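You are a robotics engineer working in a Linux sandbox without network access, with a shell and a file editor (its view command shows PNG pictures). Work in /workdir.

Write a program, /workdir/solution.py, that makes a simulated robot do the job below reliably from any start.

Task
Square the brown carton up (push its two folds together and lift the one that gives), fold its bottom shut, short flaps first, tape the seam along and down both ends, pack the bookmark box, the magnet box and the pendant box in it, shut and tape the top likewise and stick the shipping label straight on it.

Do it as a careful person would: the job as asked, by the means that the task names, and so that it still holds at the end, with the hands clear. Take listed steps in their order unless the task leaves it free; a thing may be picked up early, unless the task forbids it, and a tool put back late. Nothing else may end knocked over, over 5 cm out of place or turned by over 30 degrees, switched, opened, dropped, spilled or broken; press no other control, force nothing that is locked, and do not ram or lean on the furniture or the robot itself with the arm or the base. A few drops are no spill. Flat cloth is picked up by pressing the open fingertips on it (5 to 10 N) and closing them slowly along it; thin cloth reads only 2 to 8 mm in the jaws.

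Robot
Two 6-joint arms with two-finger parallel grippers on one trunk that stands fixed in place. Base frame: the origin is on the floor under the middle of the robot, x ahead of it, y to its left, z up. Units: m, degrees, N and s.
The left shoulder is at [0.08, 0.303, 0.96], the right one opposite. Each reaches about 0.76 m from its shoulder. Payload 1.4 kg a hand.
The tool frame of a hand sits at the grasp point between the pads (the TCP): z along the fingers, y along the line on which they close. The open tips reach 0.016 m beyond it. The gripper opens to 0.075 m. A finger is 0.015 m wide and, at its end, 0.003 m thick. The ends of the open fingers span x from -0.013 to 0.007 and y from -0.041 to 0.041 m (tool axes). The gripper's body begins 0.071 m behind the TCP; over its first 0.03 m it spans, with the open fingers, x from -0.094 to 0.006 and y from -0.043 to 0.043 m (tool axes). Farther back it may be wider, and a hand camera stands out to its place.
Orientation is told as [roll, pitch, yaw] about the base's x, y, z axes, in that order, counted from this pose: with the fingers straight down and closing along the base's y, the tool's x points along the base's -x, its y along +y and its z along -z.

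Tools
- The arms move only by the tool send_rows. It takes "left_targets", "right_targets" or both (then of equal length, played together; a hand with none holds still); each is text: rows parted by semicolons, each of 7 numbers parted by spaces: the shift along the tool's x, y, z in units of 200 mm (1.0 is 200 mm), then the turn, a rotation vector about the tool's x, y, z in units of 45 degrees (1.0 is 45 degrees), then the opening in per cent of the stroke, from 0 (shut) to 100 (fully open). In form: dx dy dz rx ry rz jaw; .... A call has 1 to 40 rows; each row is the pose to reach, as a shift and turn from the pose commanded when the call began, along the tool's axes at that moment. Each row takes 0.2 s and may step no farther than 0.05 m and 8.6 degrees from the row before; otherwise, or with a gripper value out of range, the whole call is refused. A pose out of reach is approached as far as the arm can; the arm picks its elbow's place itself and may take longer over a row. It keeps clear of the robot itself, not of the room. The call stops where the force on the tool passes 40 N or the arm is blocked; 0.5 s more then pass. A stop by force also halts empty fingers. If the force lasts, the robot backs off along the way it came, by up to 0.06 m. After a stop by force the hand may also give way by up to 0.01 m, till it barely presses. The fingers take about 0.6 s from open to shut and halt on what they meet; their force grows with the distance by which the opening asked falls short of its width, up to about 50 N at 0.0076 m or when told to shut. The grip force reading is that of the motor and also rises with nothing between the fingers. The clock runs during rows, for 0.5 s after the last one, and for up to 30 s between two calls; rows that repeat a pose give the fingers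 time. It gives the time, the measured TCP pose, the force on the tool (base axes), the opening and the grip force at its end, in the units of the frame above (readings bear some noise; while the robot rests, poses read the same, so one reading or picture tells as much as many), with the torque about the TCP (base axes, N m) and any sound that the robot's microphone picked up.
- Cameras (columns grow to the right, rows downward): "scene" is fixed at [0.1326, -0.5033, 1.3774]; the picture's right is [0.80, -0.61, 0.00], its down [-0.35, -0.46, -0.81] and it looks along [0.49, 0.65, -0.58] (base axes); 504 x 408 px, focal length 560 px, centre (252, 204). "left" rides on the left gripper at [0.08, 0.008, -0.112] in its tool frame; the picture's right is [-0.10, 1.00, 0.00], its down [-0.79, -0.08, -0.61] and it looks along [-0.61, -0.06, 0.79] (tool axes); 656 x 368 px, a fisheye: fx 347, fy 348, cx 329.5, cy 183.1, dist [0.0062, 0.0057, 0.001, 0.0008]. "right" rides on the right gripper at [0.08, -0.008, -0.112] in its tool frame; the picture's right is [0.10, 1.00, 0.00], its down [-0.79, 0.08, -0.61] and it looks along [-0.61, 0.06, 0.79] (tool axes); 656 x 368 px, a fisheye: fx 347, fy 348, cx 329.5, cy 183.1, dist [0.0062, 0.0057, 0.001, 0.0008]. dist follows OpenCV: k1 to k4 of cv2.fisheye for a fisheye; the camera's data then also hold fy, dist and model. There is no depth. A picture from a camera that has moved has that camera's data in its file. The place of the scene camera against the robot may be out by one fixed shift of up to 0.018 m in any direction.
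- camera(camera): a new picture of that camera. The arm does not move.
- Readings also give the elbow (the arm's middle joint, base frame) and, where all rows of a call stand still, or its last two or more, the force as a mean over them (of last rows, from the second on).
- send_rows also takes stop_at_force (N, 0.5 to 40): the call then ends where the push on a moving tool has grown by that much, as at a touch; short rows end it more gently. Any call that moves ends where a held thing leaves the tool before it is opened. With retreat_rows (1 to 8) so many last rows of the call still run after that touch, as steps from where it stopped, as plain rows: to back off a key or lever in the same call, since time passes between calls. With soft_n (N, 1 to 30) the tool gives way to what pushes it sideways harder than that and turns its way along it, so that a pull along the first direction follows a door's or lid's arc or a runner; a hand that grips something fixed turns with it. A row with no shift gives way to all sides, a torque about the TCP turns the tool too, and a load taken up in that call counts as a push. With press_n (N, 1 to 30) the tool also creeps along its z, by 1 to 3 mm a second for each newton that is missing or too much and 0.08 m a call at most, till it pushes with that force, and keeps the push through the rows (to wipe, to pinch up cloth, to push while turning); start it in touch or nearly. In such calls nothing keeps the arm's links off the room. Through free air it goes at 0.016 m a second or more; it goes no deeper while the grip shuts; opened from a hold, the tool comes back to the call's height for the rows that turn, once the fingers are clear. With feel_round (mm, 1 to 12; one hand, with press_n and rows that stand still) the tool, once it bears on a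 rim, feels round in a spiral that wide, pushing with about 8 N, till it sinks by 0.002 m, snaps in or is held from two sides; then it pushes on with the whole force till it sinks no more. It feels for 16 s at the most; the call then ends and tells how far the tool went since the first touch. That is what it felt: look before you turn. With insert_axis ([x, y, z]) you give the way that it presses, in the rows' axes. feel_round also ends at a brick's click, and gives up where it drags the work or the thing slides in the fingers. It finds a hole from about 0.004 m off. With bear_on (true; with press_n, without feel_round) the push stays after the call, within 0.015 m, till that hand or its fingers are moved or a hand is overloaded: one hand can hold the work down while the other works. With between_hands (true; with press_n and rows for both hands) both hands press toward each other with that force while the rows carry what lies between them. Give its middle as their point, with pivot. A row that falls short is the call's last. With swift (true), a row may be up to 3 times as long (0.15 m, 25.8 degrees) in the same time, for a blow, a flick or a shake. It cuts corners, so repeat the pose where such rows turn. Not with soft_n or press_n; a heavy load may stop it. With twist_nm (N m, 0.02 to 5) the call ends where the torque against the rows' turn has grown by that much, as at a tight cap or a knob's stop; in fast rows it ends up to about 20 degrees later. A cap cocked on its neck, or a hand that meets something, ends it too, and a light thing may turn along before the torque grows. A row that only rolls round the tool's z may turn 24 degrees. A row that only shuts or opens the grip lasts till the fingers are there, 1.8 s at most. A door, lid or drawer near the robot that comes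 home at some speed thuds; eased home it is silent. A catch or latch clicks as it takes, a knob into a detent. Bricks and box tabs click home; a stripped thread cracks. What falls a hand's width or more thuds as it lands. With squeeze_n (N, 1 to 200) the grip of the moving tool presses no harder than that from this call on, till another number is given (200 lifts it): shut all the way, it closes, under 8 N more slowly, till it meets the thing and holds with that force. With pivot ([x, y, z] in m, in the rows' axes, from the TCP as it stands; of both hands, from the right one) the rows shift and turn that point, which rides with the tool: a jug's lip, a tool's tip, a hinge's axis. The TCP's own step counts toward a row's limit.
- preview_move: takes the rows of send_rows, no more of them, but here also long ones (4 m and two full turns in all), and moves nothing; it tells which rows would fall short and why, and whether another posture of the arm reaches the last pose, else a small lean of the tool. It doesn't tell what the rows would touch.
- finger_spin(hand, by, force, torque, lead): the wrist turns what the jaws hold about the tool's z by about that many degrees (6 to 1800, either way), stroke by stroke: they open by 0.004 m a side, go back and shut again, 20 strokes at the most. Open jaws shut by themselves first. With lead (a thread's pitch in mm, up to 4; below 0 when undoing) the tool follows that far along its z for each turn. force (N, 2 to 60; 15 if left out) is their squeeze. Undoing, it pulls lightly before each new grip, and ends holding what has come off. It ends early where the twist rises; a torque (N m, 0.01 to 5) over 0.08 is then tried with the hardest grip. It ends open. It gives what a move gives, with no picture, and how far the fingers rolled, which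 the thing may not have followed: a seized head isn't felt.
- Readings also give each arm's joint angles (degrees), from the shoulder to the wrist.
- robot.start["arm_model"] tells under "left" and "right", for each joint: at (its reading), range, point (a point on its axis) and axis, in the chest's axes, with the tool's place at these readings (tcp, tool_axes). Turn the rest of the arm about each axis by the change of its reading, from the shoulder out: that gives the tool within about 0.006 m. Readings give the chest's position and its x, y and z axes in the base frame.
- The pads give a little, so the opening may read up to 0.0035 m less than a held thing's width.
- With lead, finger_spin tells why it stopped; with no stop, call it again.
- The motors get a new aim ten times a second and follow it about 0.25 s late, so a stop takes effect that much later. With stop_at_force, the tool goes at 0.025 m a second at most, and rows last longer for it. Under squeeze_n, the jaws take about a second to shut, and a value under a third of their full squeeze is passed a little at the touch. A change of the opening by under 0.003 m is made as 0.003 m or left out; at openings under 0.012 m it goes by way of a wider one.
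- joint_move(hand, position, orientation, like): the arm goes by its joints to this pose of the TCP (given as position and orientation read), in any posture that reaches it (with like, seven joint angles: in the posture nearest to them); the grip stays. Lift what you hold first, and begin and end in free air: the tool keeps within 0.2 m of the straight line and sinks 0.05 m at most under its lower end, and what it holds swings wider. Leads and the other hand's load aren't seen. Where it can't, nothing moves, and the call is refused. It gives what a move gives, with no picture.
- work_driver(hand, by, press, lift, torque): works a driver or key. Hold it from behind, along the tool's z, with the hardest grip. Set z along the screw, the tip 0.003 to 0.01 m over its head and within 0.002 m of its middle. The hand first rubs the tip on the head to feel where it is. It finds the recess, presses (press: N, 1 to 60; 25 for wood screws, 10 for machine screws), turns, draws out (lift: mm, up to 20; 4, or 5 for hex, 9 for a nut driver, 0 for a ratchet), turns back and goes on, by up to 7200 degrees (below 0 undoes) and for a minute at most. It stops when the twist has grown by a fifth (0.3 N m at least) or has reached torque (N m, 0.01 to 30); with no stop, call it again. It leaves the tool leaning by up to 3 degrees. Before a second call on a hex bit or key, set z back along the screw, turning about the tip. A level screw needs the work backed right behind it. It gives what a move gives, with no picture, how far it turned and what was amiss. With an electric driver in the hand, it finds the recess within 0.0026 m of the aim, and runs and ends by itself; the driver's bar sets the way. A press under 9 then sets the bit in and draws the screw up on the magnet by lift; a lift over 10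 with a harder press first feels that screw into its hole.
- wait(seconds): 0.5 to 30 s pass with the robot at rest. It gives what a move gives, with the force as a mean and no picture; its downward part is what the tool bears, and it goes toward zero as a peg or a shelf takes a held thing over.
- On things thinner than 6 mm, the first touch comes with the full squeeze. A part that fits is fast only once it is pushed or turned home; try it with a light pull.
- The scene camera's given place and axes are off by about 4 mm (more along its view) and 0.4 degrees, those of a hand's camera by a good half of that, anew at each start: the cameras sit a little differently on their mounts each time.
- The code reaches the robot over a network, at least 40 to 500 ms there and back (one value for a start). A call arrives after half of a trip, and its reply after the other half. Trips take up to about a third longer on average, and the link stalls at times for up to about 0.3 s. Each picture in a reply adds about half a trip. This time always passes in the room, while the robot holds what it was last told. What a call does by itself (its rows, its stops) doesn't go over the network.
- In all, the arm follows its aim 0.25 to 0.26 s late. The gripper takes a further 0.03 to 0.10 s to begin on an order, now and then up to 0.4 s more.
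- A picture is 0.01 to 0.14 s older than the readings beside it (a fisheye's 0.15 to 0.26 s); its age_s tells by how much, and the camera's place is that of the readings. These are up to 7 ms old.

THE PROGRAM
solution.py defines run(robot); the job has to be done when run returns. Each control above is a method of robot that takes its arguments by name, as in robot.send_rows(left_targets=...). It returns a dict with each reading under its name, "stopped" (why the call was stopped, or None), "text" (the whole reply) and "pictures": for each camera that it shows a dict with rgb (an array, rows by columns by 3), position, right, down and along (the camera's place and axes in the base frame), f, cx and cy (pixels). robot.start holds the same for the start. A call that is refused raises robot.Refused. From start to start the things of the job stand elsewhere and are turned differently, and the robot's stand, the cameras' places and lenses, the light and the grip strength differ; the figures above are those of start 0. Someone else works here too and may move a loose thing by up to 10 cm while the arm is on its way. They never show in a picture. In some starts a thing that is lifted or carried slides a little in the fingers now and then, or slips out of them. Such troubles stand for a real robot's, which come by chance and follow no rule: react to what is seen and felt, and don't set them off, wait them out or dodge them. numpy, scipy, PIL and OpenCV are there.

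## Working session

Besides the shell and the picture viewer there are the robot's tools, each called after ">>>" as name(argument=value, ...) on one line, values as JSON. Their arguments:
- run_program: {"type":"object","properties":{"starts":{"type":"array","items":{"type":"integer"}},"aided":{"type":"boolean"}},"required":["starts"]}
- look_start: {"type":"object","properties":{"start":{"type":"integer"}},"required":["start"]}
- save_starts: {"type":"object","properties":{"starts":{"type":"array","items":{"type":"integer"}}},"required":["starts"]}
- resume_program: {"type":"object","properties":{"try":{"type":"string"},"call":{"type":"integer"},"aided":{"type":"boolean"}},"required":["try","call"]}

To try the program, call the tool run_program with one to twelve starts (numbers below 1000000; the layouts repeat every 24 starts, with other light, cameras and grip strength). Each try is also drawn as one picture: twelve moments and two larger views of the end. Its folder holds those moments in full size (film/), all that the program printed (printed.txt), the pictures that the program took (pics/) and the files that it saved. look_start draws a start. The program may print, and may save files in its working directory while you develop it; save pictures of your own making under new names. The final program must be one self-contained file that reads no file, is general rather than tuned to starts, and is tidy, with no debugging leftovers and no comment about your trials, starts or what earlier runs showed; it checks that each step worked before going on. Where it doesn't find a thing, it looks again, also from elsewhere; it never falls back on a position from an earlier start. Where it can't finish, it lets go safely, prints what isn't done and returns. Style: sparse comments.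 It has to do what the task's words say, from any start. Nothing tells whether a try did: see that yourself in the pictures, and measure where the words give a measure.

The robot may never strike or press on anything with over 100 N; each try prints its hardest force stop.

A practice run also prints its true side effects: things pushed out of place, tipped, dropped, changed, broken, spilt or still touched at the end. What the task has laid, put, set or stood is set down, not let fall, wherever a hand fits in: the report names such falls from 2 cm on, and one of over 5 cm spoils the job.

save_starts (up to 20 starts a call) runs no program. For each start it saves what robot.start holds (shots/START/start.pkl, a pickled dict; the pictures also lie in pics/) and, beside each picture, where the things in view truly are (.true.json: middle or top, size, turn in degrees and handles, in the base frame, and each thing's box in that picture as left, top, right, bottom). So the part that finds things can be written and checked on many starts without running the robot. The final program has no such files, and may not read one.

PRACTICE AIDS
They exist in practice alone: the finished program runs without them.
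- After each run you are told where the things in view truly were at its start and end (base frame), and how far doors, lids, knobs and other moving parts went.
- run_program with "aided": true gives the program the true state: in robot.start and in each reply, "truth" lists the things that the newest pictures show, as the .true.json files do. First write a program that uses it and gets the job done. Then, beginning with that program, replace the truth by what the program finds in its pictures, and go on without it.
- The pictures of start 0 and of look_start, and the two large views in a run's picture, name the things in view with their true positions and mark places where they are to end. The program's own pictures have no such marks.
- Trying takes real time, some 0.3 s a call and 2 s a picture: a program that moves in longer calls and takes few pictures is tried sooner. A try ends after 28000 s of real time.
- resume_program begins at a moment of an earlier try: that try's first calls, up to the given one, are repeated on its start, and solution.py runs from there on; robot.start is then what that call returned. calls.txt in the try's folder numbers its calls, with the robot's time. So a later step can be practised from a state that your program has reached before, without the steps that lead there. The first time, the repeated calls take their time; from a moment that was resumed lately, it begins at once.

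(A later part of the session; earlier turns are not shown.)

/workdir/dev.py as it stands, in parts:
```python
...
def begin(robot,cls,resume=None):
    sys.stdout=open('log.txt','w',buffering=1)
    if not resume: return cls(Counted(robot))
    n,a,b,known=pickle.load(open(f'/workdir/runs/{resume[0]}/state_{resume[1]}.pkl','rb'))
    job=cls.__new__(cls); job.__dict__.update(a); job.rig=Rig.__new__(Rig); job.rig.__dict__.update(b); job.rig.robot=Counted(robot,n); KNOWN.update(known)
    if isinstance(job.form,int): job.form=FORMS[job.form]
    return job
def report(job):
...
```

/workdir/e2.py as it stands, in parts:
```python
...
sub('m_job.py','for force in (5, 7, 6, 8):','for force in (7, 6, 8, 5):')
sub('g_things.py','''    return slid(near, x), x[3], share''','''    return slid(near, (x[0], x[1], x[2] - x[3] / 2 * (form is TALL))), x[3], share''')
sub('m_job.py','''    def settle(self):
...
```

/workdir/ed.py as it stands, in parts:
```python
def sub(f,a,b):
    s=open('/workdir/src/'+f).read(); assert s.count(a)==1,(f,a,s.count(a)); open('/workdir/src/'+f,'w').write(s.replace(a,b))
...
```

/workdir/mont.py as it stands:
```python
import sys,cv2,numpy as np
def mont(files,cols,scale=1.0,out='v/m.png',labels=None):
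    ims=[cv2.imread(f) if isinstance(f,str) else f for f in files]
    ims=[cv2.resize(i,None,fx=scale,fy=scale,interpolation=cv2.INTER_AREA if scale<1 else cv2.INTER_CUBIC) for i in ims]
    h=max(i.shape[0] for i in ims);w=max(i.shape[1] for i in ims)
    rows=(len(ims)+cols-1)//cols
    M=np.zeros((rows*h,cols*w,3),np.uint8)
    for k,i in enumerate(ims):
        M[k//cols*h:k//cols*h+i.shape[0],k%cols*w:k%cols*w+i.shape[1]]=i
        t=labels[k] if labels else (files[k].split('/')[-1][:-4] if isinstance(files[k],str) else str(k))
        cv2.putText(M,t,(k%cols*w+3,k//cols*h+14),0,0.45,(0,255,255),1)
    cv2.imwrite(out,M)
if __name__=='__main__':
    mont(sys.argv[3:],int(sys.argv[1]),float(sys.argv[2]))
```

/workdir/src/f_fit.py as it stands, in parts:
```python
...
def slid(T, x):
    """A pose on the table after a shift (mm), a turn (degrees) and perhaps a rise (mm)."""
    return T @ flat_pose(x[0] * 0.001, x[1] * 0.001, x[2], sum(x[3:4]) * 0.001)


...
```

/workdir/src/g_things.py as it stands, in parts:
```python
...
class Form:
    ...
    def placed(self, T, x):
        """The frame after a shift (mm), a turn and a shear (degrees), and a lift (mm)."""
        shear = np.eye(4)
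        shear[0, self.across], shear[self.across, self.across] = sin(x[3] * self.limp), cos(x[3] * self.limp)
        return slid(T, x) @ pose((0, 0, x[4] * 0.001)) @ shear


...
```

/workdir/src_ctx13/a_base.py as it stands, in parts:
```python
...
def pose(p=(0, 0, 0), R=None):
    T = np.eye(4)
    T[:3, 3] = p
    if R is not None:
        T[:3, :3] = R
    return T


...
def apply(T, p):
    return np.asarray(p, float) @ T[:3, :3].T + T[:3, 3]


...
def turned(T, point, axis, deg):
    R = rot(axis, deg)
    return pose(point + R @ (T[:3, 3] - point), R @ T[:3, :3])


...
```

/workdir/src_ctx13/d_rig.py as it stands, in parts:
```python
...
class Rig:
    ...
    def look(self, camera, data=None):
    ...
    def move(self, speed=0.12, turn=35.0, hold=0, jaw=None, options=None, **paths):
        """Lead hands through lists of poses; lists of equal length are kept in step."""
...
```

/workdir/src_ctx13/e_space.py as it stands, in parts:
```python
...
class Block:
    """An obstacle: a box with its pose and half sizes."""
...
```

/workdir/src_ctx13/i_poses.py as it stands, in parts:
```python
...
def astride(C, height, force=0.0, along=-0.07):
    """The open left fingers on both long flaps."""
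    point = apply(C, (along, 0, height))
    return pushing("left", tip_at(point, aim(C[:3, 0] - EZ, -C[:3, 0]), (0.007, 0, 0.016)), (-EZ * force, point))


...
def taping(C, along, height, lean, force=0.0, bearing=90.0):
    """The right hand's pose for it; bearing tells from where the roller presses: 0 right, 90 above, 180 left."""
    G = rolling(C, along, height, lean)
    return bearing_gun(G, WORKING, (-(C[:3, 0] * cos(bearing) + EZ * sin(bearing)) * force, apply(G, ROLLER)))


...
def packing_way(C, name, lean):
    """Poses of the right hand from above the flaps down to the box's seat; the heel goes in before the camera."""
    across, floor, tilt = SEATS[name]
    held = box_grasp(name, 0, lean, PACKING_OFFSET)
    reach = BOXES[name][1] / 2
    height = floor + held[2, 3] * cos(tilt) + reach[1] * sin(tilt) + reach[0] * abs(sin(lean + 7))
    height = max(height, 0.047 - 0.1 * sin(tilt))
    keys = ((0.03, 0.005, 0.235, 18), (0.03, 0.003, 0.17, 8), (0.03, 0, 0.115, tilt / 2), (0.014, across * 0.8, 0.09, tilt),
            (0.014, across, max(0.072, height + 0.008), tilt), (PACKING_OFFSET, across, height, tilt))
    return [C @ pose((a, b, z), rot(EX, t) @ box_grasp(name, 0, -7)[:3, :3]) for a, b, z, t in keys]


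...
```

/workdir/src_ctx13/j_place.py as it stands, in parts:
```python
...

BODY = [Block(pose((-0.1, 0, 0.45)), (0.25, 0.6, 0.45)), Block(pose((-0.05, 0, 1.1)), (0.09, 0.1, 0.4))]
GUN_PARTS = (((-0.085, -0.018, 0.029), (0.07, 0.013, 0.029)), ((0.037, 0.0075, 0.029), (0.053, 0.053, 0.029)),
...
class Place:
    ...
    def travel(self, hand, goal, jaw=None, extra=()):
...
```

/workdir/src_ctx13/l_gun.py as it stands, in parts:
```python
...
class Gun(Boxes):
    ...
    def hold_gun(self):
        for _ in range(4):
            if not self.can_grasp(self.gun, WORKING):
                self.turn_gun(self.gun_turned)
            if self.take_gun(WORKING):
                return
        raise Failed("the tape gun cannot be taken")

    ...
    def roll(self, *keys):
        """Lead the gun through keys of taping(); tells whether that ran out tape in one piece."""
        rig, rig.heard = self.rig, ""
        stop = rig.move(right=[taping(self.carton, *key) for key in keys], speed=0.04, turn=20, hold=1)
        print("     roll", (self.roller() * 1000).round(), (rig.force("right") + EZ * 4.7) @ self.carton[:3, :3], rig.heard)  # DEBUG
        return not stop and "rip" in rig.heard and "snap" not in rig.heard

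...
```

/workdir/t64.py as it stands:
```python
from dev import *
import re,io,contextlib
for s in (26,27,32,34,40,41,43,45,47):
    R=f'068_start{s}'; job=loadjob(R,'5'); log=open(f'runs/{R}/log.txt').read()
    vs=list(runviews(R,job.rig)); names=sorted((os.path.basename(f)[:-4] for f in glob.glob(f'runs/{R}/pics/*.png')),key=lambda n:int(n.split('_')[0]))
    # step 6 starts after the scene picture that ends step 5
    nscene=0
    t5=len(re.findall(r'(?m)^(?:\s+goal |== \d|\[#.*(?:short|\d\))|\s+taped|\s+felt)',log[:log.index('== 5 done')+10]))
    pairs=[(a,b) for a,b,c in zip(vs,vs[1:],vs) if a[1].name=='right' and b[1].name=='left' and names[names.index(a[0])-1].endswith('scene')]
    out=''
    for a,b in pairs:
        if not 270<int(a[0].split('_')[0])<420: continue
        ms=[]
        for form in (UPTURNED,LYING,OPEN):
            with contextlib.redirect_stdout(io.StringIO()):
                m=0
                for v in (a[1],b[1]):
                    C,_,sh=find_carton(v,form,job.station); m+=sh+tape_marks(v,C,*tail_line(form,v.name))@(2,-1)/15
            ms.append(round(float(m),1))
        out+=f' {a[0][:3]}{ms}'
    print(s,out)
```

View /workdir/v/m.png

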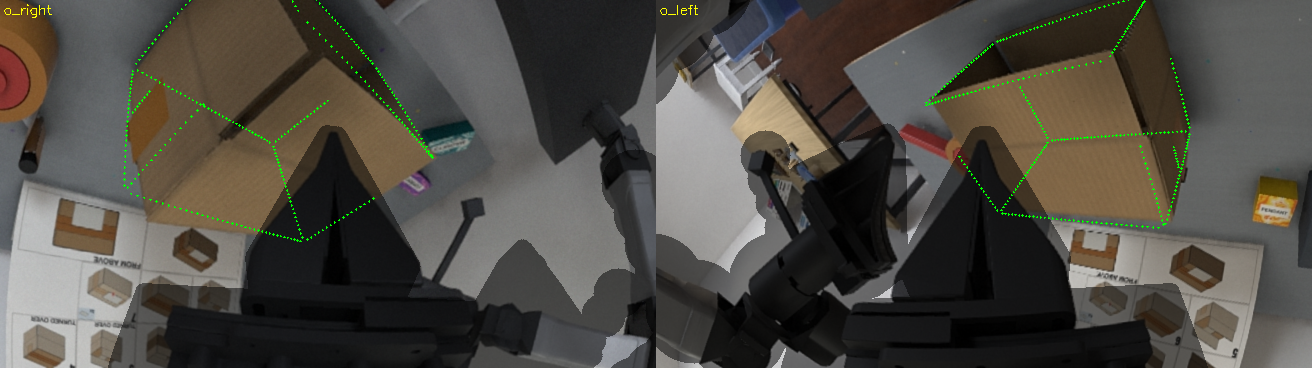

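```bash
cd /workdir && grep -n "slid(" src/*.py | cut -c1-150; cat > e3.py <<'E'
from ed import *
sub('g_things.py','return slid(T, x) @ pose((0, 0, x[4] * 0.001)) @ shear','return slid(T, x[[0, 1, 2, 4]]) @ shear')
sub('j_place.py','BODY = [Block(pose((-0.1, 0, 0.45)), (0.25, 0.6, 0.45)), Block(pose((-0.05, 0, 1.1)), (0.09, 0.1, 0.4))]',
 'BODY = [Block(pose((-0.1, 0, 0.45)), (0.25, 0.6, 0.45)), Block(pose((-0.1, 0, 0.45)), (0.273, 0.6, 0.42)),\n        Block(pose((-0.05, 0, 1.1)), (0.09, 0.1, 0.4))]')
E
python3 e3.py; python3 t64.py;  sed -n '/^-- 7/,/^== 7/p' runs/068_start47/log.txt | cut -c1-190 | awk '{$1=$1};1' | head -30; cat src/k_boxes.py
```

```text
src/f_fit.py:125:def slid(T, x):
src/f_fit.py:134:        marks = [trace(v, f, edges, slid(T, x), reach) for v, f in zip(views, fields)]
src/f_fit.py:135:        fit = least_squares(lambda x: np.concatenate([misfit(v, m, slid(T, x)) for v, m in zip(views, marks)] + [x / 25]),
src/f_fit.py:138:    return slid(T, x), float((np.abs(errors) < 2).sum() / max(tried, 25))
src/g_things.py:81:        x = highest(climb(lambda x: sum(c(apply(slid(T, x), corners)) for c in covers), x, np.diag([3, 3, 2])) for x in starts)[1]
src/g_things.py:82:        found, share = refine(some, fields, cuboid(size * (-0.5, -0.5, 0), size * (0.5, 0.5, 1), 0.004), slid(T, x), (6, 4, 3))
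src/g_things.py:173:        return slid(T, x) @ pose((0, 0, x[4] * 0.001)) @ shear
src/g_things.py:217:    return slid(near, (x[0], x[1], x[2] - x[3] / 2 * (form is TALL))), x[3], share
src/h_calib.py:78:        return slid(flat, x[42:])
26  294[-0.9, 1.6, 0.2] 315[-0.2, -0.7, 1.0] 329[-0.6, -0.8, 3.4] 375[0.1, -0.8, 2.8]
27  320[-0.9, 2.1, 0.1] 341[-0.5, 0.1, 2.0] 355[-0.3, -0.5, 1.8] 395[-0.3, -0.7, 2.5]
32  318[-1.0, 1.5, 0.0] 339[-0.4, -0.5, 2.0] 353[0.0, -0.3, 1.7] 388[-0.4, -0.8, 3.6]
34  300[1.7, -0.4, -0.3] 318[-0.9, 2.4, 0.1] 339[-0.4, -0.8, 2.4] 353[-0.5, -0.5, 3.0] 399[0.1, -0.0, 2.4]
40  276[-0.3, 0.2, -0.2] 332[-0.9, 1.6, 0.2] 353[-0.4, -0.7, 1.9] 367[-0.3, -0.4, 1.1] 401[-0.1, -0.3, 2.1]
41  310[-0.9, 1.5, 0.2] 331[-0.3, -0.8, 1.4] 394[0.7, 0.5, 0.8]
43  316[0.0, 1.3, 0.0] 337[-0.2, -0.5, 1.3] 364[-0.0, -0.5, 1.5] 385[-0.2, -0.5, 0.8] 406[-0.4, -0.5, 1.6]
45  274[-0.3, -0.1, -0.3] 333[-0.9, 1.6, 0.1] 354[-0.5, -0.7, 1.6] 368[-0.3, -0.0, 2.0]
47  301[-0.9, 1.9, 0.2] 322[-0.3, -0.6, 2.0] 336[0.1, -0.0, 2.6] 382[0.0, -0.0, 1.2]
-- 7 packing the bookmark box 14:17:48
fit right [-3.2 1.4 1.2 0. -7.6] 0.87
box magnet 1 0.59 [-3. 1.5 -4. ] 0.92
box bookmark 1 0.91 [3. 0. 0.] 1.00
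box bookmark 1 0.48 [3. 3. 4.] 0.94
[#336 736s] seat | r p=[ 0.472 -0.136 0.793] e=[-1. 2. 0.] F=[-0.8 -0.2 1. ] o=44.4
inside bookmark 0.65
carton true-in-frame [ 8. 12. 52.] yaw -2.3 z-axis [-1. 0.02 0. ] kb=90 fb=90 lb=90 lW=87 rb=90 | p -15 3 -0.3 | m -16 1 0.0 | gun -10 7 1.0
cpu 13
== 7 done at call 343, 746 s
# ---------------------------------------------------------------- moving the boxes

GENTLY = {"stop_at_force": 14}
PACKING_LEANS = (-7, 0, -14)
ALL_LEANS = (0, 12, -12, 24, -24, 36, 44, 50)


def box_jaw(name):
    return min(STROKE, BOXES[name][1][1] + 0.024)


def turns(name):
    return range(0, 360, 90 if name == "pendant" else 180)


def grasps(name, leans=ALL_LEANS):
    """Grasps (turn, lean, offset) of a box, the plainest first."""
    offsets = (0.0, -0.03, 0.03) if name == "bookmark" else (0.0,)
    return [(turn + twist, lean, offset) for twist in (0, -7, 7) for offset in offsets for lean in leans for turn in turns(name)]


class Boxes(Place):
    def ease(self, name, T, blocks, hand, grasp):
        H = T @ box_grasp(name, *grasp)
        return self.slack(hand, [H, up(H, 0.05)], blocks, box_jaw(name))

    def graspable(self, name, T, blocks, need=0.011, leans=ALL_LEANS):
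        return any(self.ease(name, T, blocks, h, grasp) > need for grasp in grasps(name, leans) for h in HANDS)

    def packable(self, name, T, blocks, need=0.011):
        """The right hand's grasp with which a box at T can go into the carton, or None."""
        options = [(turn, lean, PACKING_OFFSET) for lean in PACKING_LEANS for turn in turns(name)]
        grasp, value = first_good(options, lambda grasp: self.ease(name, T, blocks, "right", grasp), 0.011)
        return grasp if value > need else None

    def spot_test(self, name, keep_out, suits):
        """Whether a box may be left at a place: free, suitable, and in no other box's way."""
        blocks, balls = self.blocks(name), box_balls(name)
        others = [(rival, T, self.blocks(name, rival)) for rival, T in self.boxes.items() if rival != name]
        others = [entry for entry in others if self.graspable(*entry)]

        def test(S):
            there, here = placed(S, balls), [lying(S, BOXES[name][1])]
            return (self.on_table(S[:3, 3]) > 0.04 and beside(there, blocks) > 0.02 and beside(there, keep_out) > 0.008
                    and suits(S) and all(self.graspable(rival, T, rest + here) for rival, T, rest in others))

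        return test

    def carry(self, name, keep_out, suits):
        """Lift a box to the nearest place that suits; tells whether there is one."""
        T, blocks, test = self.boxes[name], self.blocks(name), self.spot_test(name, keep_out, suits)
        ways = {}
        for need in (0.009, 0.004):
            for hand, grasp in itertools.product(HANDS, grasps(name)):
                if (hand, grasp[1]) not in ways and self.ease(name, T, blocks, hand, grasp) > need:
                    ways[hand, grasp[1]] = grasp
        spots = [flat_pose(x, y, yaw) for x in np.arange(0.26, 0.62, 0.025) for y in np.arange(-0.6, self.wall, 0.025)
                 for yaw in range(0, turns(name)[1], 15)]
        for S in filter(test, sorted(spots, key=lambda S: norm(S[:3, 3] - T[:3, 3]))) if ways else ():
            for ((hand, _), grasp), turn in itertools.product(ways.items(), turns(name)):
                across = self.form is not None and hand == "left" and S[1, 3] < self.station[1, 3]
                if not across and self.ease(name, S, blocks, hand, (turn, *grasp[1:])) > 0.008:
                    self.rest(other(hand))
                    if self.pick(name, hand, grasp):
                        self.set_down(hand, name, S, S @ box_grasp(name, turn, *grasp[1:]))
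                    return True
        return False

    def drag_plan(self, T, top, balls, blocks, test):
        """A hand, its pose on a thing's top, and a place close by that passes the test and that it can drag the thing to."""
        def ease(S, hand, press):
            return self.slack(hand, [S @ press, up(S @ press, 0.04)], blocks)

        ways = [(h, pressing(top, bearing, tilt, side)) for h in HANDS for tilt in (40, 55)
                for bearing in range(0, 360, 20) for side in (1, -1)]
        ways = [way for way in ways if ease(T, *way) > 0.004]
        steps = np.arange(-0.14, 0.141, 0.02)
        moves = sorted(itertools.product(steps, steps, (0, -15, 15, -30, 30)), key=lambda m: math.hypot(m[0], m[1], m[2] * 0.002))
        close = min(0.008, beside(placed(T, balls), blocks) - 0.002)
        for x, y, turn in [m for m in moves if math.hypot(m[0], m[1]) > 0.03] if ways else ():
            S = shifted(turned(T, apply(T, top), EZ, turn), (x, y, 0))
            if all(beside(placed(blend(T, S, s), balls), blocks) > close for s in (0.25, 0.5, 0.75, 1)) and test(S):
                way, value = first_good(ways, lambda way: min(ease(blend(T, S, s), *way) for s in (0, 0.5, 1)), 0.012)
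                if value > 0.004:
                    return (*way, S)
        return None

    def drag(self, T, S, presses, force):
        """Slide a thing from T to S under the fingertips, whose poses on it are given for one hand or both."""
        def way(hand):
            A, M, B = [blend(T, S, s) @ presses[hand] for s in (0, 0.5, 1)]
            pull = (B[:3, 3] - A[:3, 3]) / max(gap(A, B)[0], 0.02) * force / 2
            keys = ((A, 0), (A, pull), (M, pull), (B, pull), (B, 0))
            return [A] + [pushing(hand, H, (along - EZ * force, apply(H, TIP))) for H, along in keys]

        self.rest(*[h for h in HANDS if h not in presses])
        for h, press in presses.items():
            self.travel(h, up(T @ press, 0.04), jaw=0.0)
        self.rig.move(speed=0.04, turn=15, hold=1, **{h: way(h) for h in presses})
        st(self.rig, "drag")  # DEBUG
        self.rig.move(speed=0.06, **{h: [up(S @ press, z) for z in (0, 0.04)] for h, press in presses.items()})

    def nudge_box(self, name, keep_out, suits):
        """Drag a box that no grasp can take; tells whether there is a place for it."""
        T, top = self.boxes[name], EZ * BOXES[name][1][2]
        plan = self.drag_plan(T, top, box_balls(name), self.blocks(name), self.spot_test(name, keep_out, suits))
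        if plan and self.locate(name, plan[0], T @ plan[1]):
            self.drag(self.boxes[name], plan[2], {plan[0]: plan[1]}, 6)
            self.boxes[name] = plan[2]
            self.locate(name, plan[0], plan[2] @ plan[1])
        return plan is not None

    def locate(self, name, hand, H):
        """Look at a box again; tells whether it still lies about where it was."""
        old, size = self.boxes[name], BOXES[name][1]
        new = self.inspect(lambda views: find_box(views, name, old[:3, 3]), name + " box", hand, H,
                           old[:3, 3] + EZ * size[2], box_jaw(name))
        turn = wrap(heading(new[:3, 0]) - heading(old[:3, 0]), turns(name)[1])
        self.boxes[name] = flat_pose(*new[:2, 3], heading(old[:3, 0]) + turn)
        return norm(new[:3, 3] - old[:3, 3]) < 0.015 and abs(turn) < 9

    def pick(self, name, hand, grasp):
        rig = self.rig
        if not self.locate(name, hand, self.boxes[name] @ box_grasp(name, *grasp)):
            return False
        H = self.boxes[name] @ box_grasp(name, *grasp)
        if self.ease(name, self.boxes[name], self.blocks(name), hand, grasp) < 0.002:
            return False
        self.travel(hand, up(H, 0.05), jaw=box_jaw(name))
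        if not rig.move(speed=0.05, hold=1, options=GENTLY, **{hand: H}):
            if abs(rig.grip(hand, 10) - BOXES[name][1][1]) < 0.006:
                self.load[hand] = placed(inv(box_grasp(name, *grasp)), box_balls(name))
                self.carried = (hand, name, self.boxes.pop(name), H)
                rig.move(speed=0.06, hold=1, **{hand: up(H, 0.04)})
                return True
        rig.release(hand, box_jaw(name))
        rig.move(**{hand: up(H, 0.06)})
        return False

    def set_down(self, hand, name, place, H):
        rig = self.rig
        self.travel(hand, up(H, 0.04))
        rig.move(speed=0.05, hold=1, options=GENTLY, **{hand: H})
        rig.release(hand, box_jaw(name))
        self.load[hand], self.carried, self.boxes[name] = None, None, place
        rig.move(**{hand: up(H, 0.06)})

    def clear_table(self, keep_out):
        """Move the boxes that lie in the way, or that the carton would hide, to where they can be fetched later."""
        standing = Block(up(self.station, OPEN.height / 2), OPEN.half + 0.008)

        def improve(name):
            T, now, later = self.boxes[name], self.blocks(name), self.blocks(name, "carton") + [standing]
            if beside(placed(T, box_balls(name)), keep_out) > 0 and self.graspable(name, T, later, 0.008):
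                return False
            return (self.carry(name, keep_out, lambda S: S[1, 3] < self.station[1, 3] and self.packable(name, S, later))
                    or self.carry(name, keep_out + [self.staging()], lambda S: self.graspable(name, S, later))
                    or self.carry(name, keep_out, lambda S: self.graspable(name, S, later))
                    or self.nudge_box(name, keep_out, lambda S: self.graspable(name, S, later))
                    or not self.graspable(name, T, now, 0.004) and self.nudge_box(name, [], lambda S: self.graspable(name, S, now)))

        for _ in range(10):
            if not any(map(improve, list(self.boxes))):
                break

    def staging(self):
        """Where the left hand passes boxes to the right one."""
        return Block(self.station @ pose((-0.2, -0.06, 0)), (0.1, 0.11, 0.05))

    def make_way(self, name):
        """Move a box that lies beside the named one or where that is to be passed on."""
        zones = [self.staging(), lying(self.boxes[name], BOXES[name][1] + 0.08)]
        for rival, T in list(self.boxes.items()):
            if rival != name and beside(placed(T, box_balls(rival)), zones) < 0:
                blocks = self.blocks(rival, name)
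                if any(self.carry(rival, some, lambda S: self.graspable(rival, S, blocks)) for some in (zones, zones[:1])
                       if beside(placed(T, box_balls(rival)), some) < 0):
                    return True
        return False

    def fetch(self, name):
        """Get a box into the right hand, by way of the table if need be; returns the grasp."""
        for _ in range(10):
            T, blocks = self.boxes[name], self.blocks(name)
            grasp = self.packable(name, T, blocks, 0.004)

            def handy(S):
                return self.graspable(name, S, blocks, leans=ALL_LEANS[:3])

            if grasp:
                self.rest("left")
                if self.pick(name, "right", grasp):
                    return grasp
            elif not (self.carry(name, [], lambda S: self.packable(name, S, blocks)) or self.make_way(name)
                      or not handy(T) and (self.carry(name, [], handy) or self.nudge_box(name, [], handy))
                      or not self.graspable(name, T, blocks) and self.nudge_box(name, [], lambda S: self.graspable(name, S, blocks))):
                break
        raise Failed(f"the {name} box cannot be taken")

    def lies_inside(self, name):
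        middle, views = apply(self.carton, (0, 0, 0.05)), []
        for _ in range(2):
            views += self.view_from("right", middle, (0.3, 0.36), (72, 90), avoid=views, show=apply(self.carton, INSIDE))
            if views and box_area(views[-1], name, self.carton) > 0.17:
                return True
        return False

    def pack(self, name):
        rig = self.rig
        for _ in range(3):
            if name not in self.boxes:
                break
            self.rest("left")
            self.measure("right")
            lean = self.fetch(name)[1]
            way = packing_way(self.carton, name, lean)
            self.travel("right", way[0])
            try:
                stop = rig.move(right=way[1:], speed=0.05, turn=20, hold=1, options=GENTLY)
            except Slipped:
                stop = None
            st(rig, "seat", ["right"]); rig.look("right")  # DEBUG
            out = [T for T in way[::-1] if T[2, 3] > rig.at["right"][2, 3] + 0.005] or way[:1]
            if stop and rig.at["right"][2, 3] > way[-1][2, 3] + 0.012:
                rig.move(right=out, speed=0.06, turn=20)
                self.set_down(*self.carried)
            else:
                rig.release("right", BOXES[name][1][1] + 0.007)
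                self.load["right"], self.carried = None, None
                rig.move(right=out, speed=0.06, turn=20)
        if name in self.boxes or not self.lies_inside(name):
            raise Failed(f"the {name} box does not go in")
```

```bash
cd /workdir && python3 tx.py 068_start47 312 340 | cut -c1-150; ls runs/068_start47/pics | grep png | sort -n | awk -F_ '$1>345 && $1<392' | tr '\n' ' '; grep -n "^BOXES" -A3 src/g_things.py
```

```text
312 668.8 L [0.3767 0.2487 0.8056] [1.7 -0.7 -1.0] 0.0513 R [0.3801 -0.2788 1.0363] [-0.5 -22.1 1.7] [-0.3 -0.3 -1.1] 0.0  
313 671.6 L [0.3773 0.2484 0.7677] [-1.5 0.5 1.4] 0.0513 R [0.3801 -0.2789 1.0363] [-0.5 -22.1 1.7] [0.2 -0.1 -0.5] 0.0  
314 673.3 L [0.3778 0.248 0.7671] [-1.1 0.0 0.1] 0.0751 R [0.3801 -0.2789 1.0363] [-0.5 -22.1 1.7] [0.4 -0.3 -1.4] 0.0  
315 674.7 L [0.3771 0.247 0.8261] [0.4 0.2 -1.1] 0.0751 R [0.3801 -0.2788 1.0363] [-0.5 -22.1 1.7] [-0.9 -0.3 -0.2] 0.0  
316 679.4 L [0.4986 0.1599 0.8689] [-4.2 1.6 -0.1] 0.069 R [0.3801 -0.2789 1.0363] [-0.5 -22.1 1.7] [-0.2 -0.3 -1.2] 0.0  
317 680.8 L [0.4986 0.1601 0.8692] [-2.9 1.5 -0.5] 0.069 R [0.3801 -0.2789 1.0363] [-0.5 -22.1 1.7] [-1.4 -0.5 -0.9] 0.0  
319 682.7 L [0.5055 0.1285 0.8172] [-0.9 0.6 -0.4] 0.069 R [0.3801 -0.2789 1.0363] [-0.5 -22.1 1.7] [-0.8 -0.1 -0.6] 0.0  
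320 685.8 L [0.5065 0.1289 0.7659] [-1.4 1.1 0.6] 0.069 R [0.3801 -0.2788 1.0363] [-0.5 -22.1 1.7] [-0.1 0.2 -1.8] 0.0  
321 689.7 L [0.5069 0.1295 0.7638] [3.5 -1.7 0.2] 0.0444 R [0.3801 -0.2788 1.0363] [-0.5 -22.1 1.7] [-0.4 0.6 -1.7] 0.0  
322 691.6 L [0.5038 0.1302 0.8016] [-0.1 -0.2 -2.4] 0.0444 R [0.3801 -0.2788 1.0364] [-0.5 -22.1 1.7] [0.3 -0.4 -0.1] 0.0  
323 694.1 L [0.4473 0.0902 0.8028] [2.9 -1.4 -1.0] 0.0444 R [0.3801 -0.2789 1.0364] [-0.5 -22.1 1.7] [-0.2 -0.5 -0.5] 0.0  
324 696.8 L [0.448 0.0902 0.7652] [0.1 -0.6 0.3] 0.0444 R [0.3801 -0.2789 1.0364] [-0.5 -22.1 1.7] [-0.1 0.1 -1.1] 0.0  
325 698.5 L [0.4481 0.0903 0.7653] [-0.8 -0.4 0.4] 0.0693 R [0.3801 -0.2789 1.0364] [-0.5 -22.1 1.7] [-0.8 0.5 -0.5] 0.0  
326 700.0 L [0.4474 0.0919 0.8219] [0.5 -0.7 -1.4] 0.0693 R [0.3801 -0.2789 1.0364] [-0.5 -22.1 1.7] [-0.8 0.2 -1.0] 0.0  
327 702.5 L [0.3827 0.2745 1.0396] [1.7 0.1 0.7] 0.0 R [0.3801 -0.2788 1.0364] [-0.5 -22.1 1.7] [-0.8 0.3 -1.0] 0.0  
328 708.5 L [0.3827 0.2744 1.0396] [0.7 0.3 0.8] 0.0 R [0.4504 0.0919 0.8537] [-7.3 13.7 149.6] [1.3 2.9 0.4] 0.0  
329 709.9 L [0.3827 0.2744 1.0396] [1.9 -0.5 1.0] 0.0 R [0.4503 0.0918 0.8532] [-7.3 13.7 149.6] [1.7 1.7 0.5] 0.0  
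331 711.9 L [0.3827 0.2744 1.0396] [1.7 -0.4 0.0] 0.0 R [0.4579 0.1032 0.8233] [-3.2 16.2 161.2] [1.4 0.8 -0.2] 0.0687  
332 714.9 L [0.3827 0.2744 1.0396] [0.9 -0.3 1.4] 0.0 R [0.457 0.1048 0.7749] [-3.3 16.3 161.2] [0.3 0.5 0.7] 0.0687  
333 718.8 L [0.3827 0.2744 1.0396] [1.5 0.0 1.8] 0.0 R [0.4577 0.1044 0.7708] [-3.0 16.3 161.6] [1.1 1.4 0.8] 0.0444  
334 720.7 L [0.3827 0.2744 1.0396] [0.1 -0.1 1.3] 0.0 R [0.4568 0.1044 0.8095] [-2.7 16.2 161.8] [1.2 -0.4 -1.9] 0.0444  
335 726.4 L [0.3827 0.2744 1.0396] [2.0 -0.3 1.4] 0.0 R [0.447 -0.1496 0.98] [-21.5 5.2 86.0] [0.5 0.6 -0.2] 0.0444  
336 735.7 L [0.3827 0.2744 1.0396] [1.1 -0.3 1.1] 0.0 R [0.4839 -0.1326 0.7963] [-21.0 5.5 85.7] [-0.8 -0.2 1.0] 0.0444  
338 737.9 L [0.3827 0.2744 1.0396] [1.8 -0.1 1.4] 0.0 R [0.4838 -0.1325 0.7955] [-21.1 5.5 85.7] [0.5 0.6 0.7] 0.0522  
339 742.1 L [0.3827 0.2744 1.0396] [1.8 -0.5 0.4] 0.0 R [0.4486 -0.1489 0.9778] [-21.1 5.5 86.1] [2.5 0.5 0.7] 0.0522  
340 744.6 L [0.3827 0.2744 1.0396] [0.4 -0.8 1.2] 0.0 R [0.4953 -0.1556 1.0167] [-37.1 7.8 70.9] [-2.0 -3.6 -2.1] 0.0  
352_left.png 365_right.png 372_right.png 378_right.png 379_scene.png 382_right.png 386_left.png 3:BOXES = {"bookmark": ("purple", vec(0.15, 0.045, 0.022)), "magnet": ("teal", vec(0.1, 0.052, 0.03)),
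4-         "pendant": ("yellow", vec(0.054, 0.054, 0.034))}
5-LABEL_HALF, FEEDER_TOP = vec(0.057, 0.038), 0.075
6-HALF_L, HALF_W = 0.1135, 0.0785
```

```bash
cd /workdir && python3 mont.py 3 0.8 runs/068_start47/pics/{365,372,378}_right.png $(ls runs/068_start47/pics/*right.png | awk -F/ '{split($4,a,"_"); if(a[1]>385&&a[1]<420)print}' | head -3)
```

```text
(no output)
```

View /workdir/v/m.png

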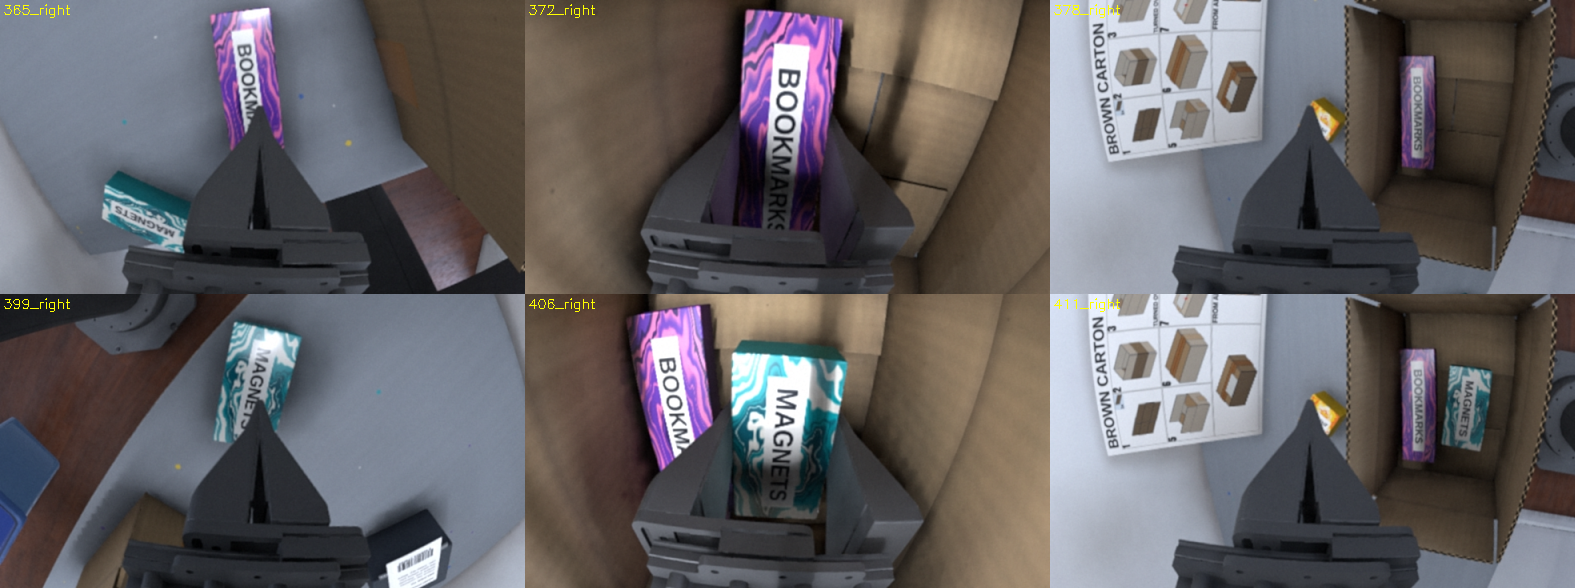

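```bash
cd /workdir && cat > e4.py <<'E'
from ed import *
sub('i_poses.py','height = floor + held[2, 3] * cos(tilt) + reach[1] * sin(tilt) + reach[0] * abs(sin(lean + 7))','height = floor + held[2, 3] * cos(tilt) + 0.6 * reach[1] * sin(tilt) + 0.4 * reach[0] * abs(sin(lean + 7))')
E
python3 e4.py
./go.sh 068 10 10 32; cat > solution.py <<'E'
import sys; sys.path.insert(0,'/workdir')
from dev import *
def run(robot):
    job=begin(robot,Job,('068_start32','10')); rig=job.rig
    try:
        job.hold_gun(); C,deck=job.carton,SHUT.height
        job.travel("right", taping(C, END + 0.04, deck - TAIL + 0.01, 0))
        job.travel("left", astride(C, deck + 0.08), jaw=STROKE)
        rig.move(left=astride(C, deck + 0.02), speed=0.05)
        rig.move(left=[astride(C, deck + 0.005), astride(C, deck, 13)], speed=0.04, hold=1, jaw=0.044)
        for i,(force,lean,yaw,dz,dy) in enumerate(((6,0,0,0,0),(6,-7,0,0,0),(6,0,6,0,0),(6,0,-6,0,0),(6,6,0,0,0),(6,0,0,0.015,0),(9,0,0,0,0),(6,0,0,0,0.012),(6,0,0,0,-0.012))):
            job.carton=turned(C,apply(C,(END,0,0)),EZ,yaw)@pose((0,dy,0))
            print(i,force,lean,yaw,dz,dy)
            job.roll((END+0.012,deck-TAIL+dz,lean)); job.roll((END,deck-TAIL+dz,lean,force,0)); got='rip' in rig.heard
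            rig.look('scene'); rig.look('right'); report(job) if i==0 else None
            job.roll((END+0.012,deck-TAIL+dz,lean))
            if got:
                job.roll((END+0.13,deck-TAIL+0.03,0)); rig.look('scene'); job.roll((END+0.04,deck-TAIL+0.01,0))
    except Exception: print(traceback.format_exc()[-600:])
E
```

```text
068_start32 call 454
```

>>> resume_program(try="068_start32", call=454, aided=true)

```text
start 32: the program ran to its end; ended at 1052 s after 65 calls; force stops 0; side effects: order back top is still touched; order front top is still touched; order gun is still touched; picture: runs/070_start32/film.png
truly, at the start (base frame, m): brown carton middle [0.376, -0.109, 0.742], turned -71.0 degrees; bookmark box middle [0.515, 0.172, 0.751], turned -111.0 degrees; brown carton inside top [0.333, -0.123, 0.818], turned -71.0 degrees; magnet box middle [0.349, 0.135, 0.755], turned 18.0 degrees; pendant box middle [0.585, -0.11, 0.757], turned -163.0 degrees; shipping label middle [0.641, 0.085, 0.815], turned -63.0 degrees; brown carton left bottom flap middle [0.284, -0.103, 0.748], turned to 0.0 degrees (shut 90.0, open 0.0); brown carton front bottom flap middle [0.292, -0.138, 0.742], turned to 0.0 degrees (shut 90.0, open 0.0); brown carton left wall middle [0.364, -0.075, 0.748], turned to 2.0 degrees (shut 90.0, open 0.0); brown carton left top flap middle [0.444, -0.048, 0.748], turned to 0.0 degrees (shut 90.0, open 0.0); brown carton back bottom flap middle [0.341, -0.279, 0.751], turned to 0.0 degrees (shut 90.0, open 0.0); brown carton back wall middle [0.425, -0.25, 0.751], turned to 178.0 degrees (shut 90.0, open 0.0); brown carton front top flap middle [0.46, -0.079, 0.742], turned to 0.0 degrees (shut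 90.0, open 0.0); brown carton right bottom flap middle [0.356, -0.311, 0.744], turned to -0.0 degrees (shut 90.0, open 0.0); brown carton right wall middle [0.436, -0.284, 0.744], turned to 2.0 degrees (shut 90.0, open 0.0); brown carton back top flap middle [0.509, -0.221, 0.751], turned to 0.0 degrees (shut 90.0, open 0.0)
truly, at the end (base frame, m): brown carton middle [0.507, -0.143, 0.792], turned -94.0 degrees; bookmark box middle [0.48, -0.142, 0.758], turned -93.0 degrees; brown carton inside top [0.43, -0.138, 0.748], turned -94.0 degrees; magnet box middle [0.412, -0.132, 0.762], turned 86.0 degrees; shipping label middle [0.641, 0.085, 0.815], turned -63.0 degrees; brown carton left top flap middle [0.437, -0.068, 0.839], turned to 90.0 degrees (shut 90.0, open 0.0); red tape gun middle [0.416, -0.36, 0.955], turned 23.0 degrees; brown carton left wall middle [0.438, -0.03, 0.792], turned to 87.5 degrees (shut 90.0, open 0.0); brown carton front top flap middle [0.469, -0.141, 0.843], turned to 90.3 degrees (shut 90.0, open 0.0); brown carton back top flap middle [0.391, -0.142, 0.843], turned to 89.8 degrees (shut 90.0, open 0.0); brown carton left bottom flap middle [0.437, -0.068, 0.745], turned to 89.7 degrees (shut 90.0, open 0.0); brown carton back wall middle [0.353, -0.139, 0.792], turned to 92.5 degrees (shut 90.0, open 0.0); brown carton front bottom flap middle [0.469, -0.141, 0.742], turned to 90.0 degrees (shut 90.0, open 0.0); brown carton back bottom flap middle [0.391, -0.142, 0.742], turned to 90.0 degrees (shut 90.0, open 0.0); brown carton right top flap middle [0.424, -0.215, 0.839], turned to 90.0 degrees (shut 90.0, open 0.0); brown carton right wall middle [0.422, -0.253, 0.792], turned to 87.5 degrees (shut 90.0, open 0.0)
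truly, parts that move: brown carton left bottom flap turns from 90 (shut) to 0 (open) degrees: 0 at the start, 0 to 140.7 on the way, 89.7 at the end; brown carton front bottom flap turns from 90 (shut) to 0 (open) degrees: 0 at the start, -0.7 to 90.3 on the way, 90 at the end; brown carton left wall turns from 90 (shut) to 0 (open) degrees: 2 at the start, 2 to 135 on the way, 87.5 at the end; brown carton left top flap turns from 90 (shut) to 0 (open) degrees: 0 at the start, 0 to 144.5 on the way, 90 at the end; brown carton back bottom flap turns from 90 (shut) to 0 (open) degrees: 0 at the start, -1.5 to 90.3 on the way, 90 at the end; brown carton back wall turns from 90 (shut) to 0 (open) degrees: 178 at the start, 45 to 178 on the way, 92.5 at the end; brown carton front top flap turns from 90 (shut) to 0 (open) degrees: 0 at the start, 0 to 90.3 on the way, 90.3 at the end; brown carton right bottom flap turns from 90 (shut) to 0 (open) degrees: -0 at the start, -0 to 144.1 on the way, 89.7 at the end
```

```bash
cd /workdir && cut -c1-130 runs/070_start32/log.txt | awk '{$1=$1};1' | tr '\n' ';' | sed -E 's/;([0-9] [69] )/\n\1/g; s/roll //g'; echo; ls runs/070_start32/pics | grep png | sort -n | tr '\n' ' '
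```

```text
0 6 0 0 0 0;[132. 1. 56.] [0.6 0.017 2.6 ];[116. 3. 58.] [ 3.693 0.302 -2. ];carton true-in-frame [11. -3. 52.] yaw -2.3 z-axis [-1. 0.07 0. ] kb=90 kt=90 fb=90 ft=90 lb=90 lt=90 lW=88 rb=90 rt=90 |;[133. 3. 57.] [-1.102 0.07 2.3 ]
1 6 -7 0 0 0;[136. 2. 55.] [ 0.019 -0.7 1.1 ];[115. 1. 57.] [4.496 0.225 2.9 ] rip;[133. 2. 57.] [-1. -0.028 0. ];!#476 {'heard': 'snap'};[251. 4. 88.] [-1.061 -1.43 0.1 ] snap;[160. 2. 66.] [-0.078 -0.802 2.5 ]
2 6 0 6 0 0;[135. 2. 56.] [ 0.33 0.376 -1.8 ];[116. 2. 58.] [ 3.773 -0.492 2. ] rip;[134. 2. 55.] [-0.66 -0.751 1.9 ];!#484 {'heard': 'snap'};[254. 3. 87.] [-2.048 -1.848 0.2 ] snap;[160. 1. 67.] [0.414 0.169 2.2 ]
3 6 0 -6 0 0;[131. 2. 56.] [ 0.912 -0.787 1.4 ];[115. 5. 59.] [ 6.33 -2.083 2.2 ];[132. 4. 57.] [-0.126 0.185 2.2 ]
4 6 6 0 0 0;[132. 5. 59.] [ 0.536 -1.286 0.1 ];[115. 5. 59.] [ 4.745 -1.569 1.7 ];[132. 2. 56.] [ 1.011 -0.372 1.9 ]
5 6 0 0 0.015 0;[136. 5. 72.] [-0.478 -0.814 -0.8 ];[115. 3. 74.] [ 5.653 -1.844 -0.1 ];[133. 3. 73.] [ 0.141 -1.497 2.2 ]
6 9 0 0 0 0;[132. 2. 56.] [ 0.53 -1.086 2.4 ];[112. 4. 59.] [ 7.322 -0.698 2.8 ];[133. 3. 59.] [-0.105 0.197 0.7 ]
7 6 0 0 0 0.012;[132. 0. 55.] [ 0.064 -2.299 1.7 ];[114. 1. 58.] [ 5.342 -1.453 1.7 ];[132. 3. 56.] [ 0.625 -0.883 3.2 ]
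8 6 0 0 0 -0.012;[130. 7. 60.] [0.256 1.608 0.2 ];[115. 4. 59.] [ 6.272 -2.527 1.8 ] rip;[132. 3. 58.] [-0.791 -0.322 1. ];!#517 {'heard': 'snap'};[253. 3. 87.] [-1.069 -1.13 0.9 ] snap;[162. 2. 67.] [-0.378 -0.811 -0.9 ];
506_scene.png 509_right.png 520_scene.png 521_right.png 525_scene.png 526_right.png 529_scene.png 533_scene.png 534_right.png 537_scene.png 541_scene.png 542_right.png 546_scene.png 547_right.png 551_scene.png 552_right.png 556_scene.png 557_right.png 561_scene.png 562_right.png 566_scene.png 567_right.png 570_scene.png 
```

```bash
cd /workdir && python3 - <<'E'
import cv2,numpy as np
P='runs/070_start32/pics/'
S=[cv2.resize(cv2.imread(P+f'{n}_scene.png')[150:310,190:350],None,fx=2.45,fy=2.45,interpolation=cv2.INTER_CUBIC) for n in (520,525,529,570)]
R=[cv2.resize(cv2.imread(P+f'{n}_right.png'),(784,440)) for n in (521,526)]
cv2.imwrite('v/m.png',np.vstack([np.hstack(S),np.hstack(R)]))
E
```

```text
(no output)
```

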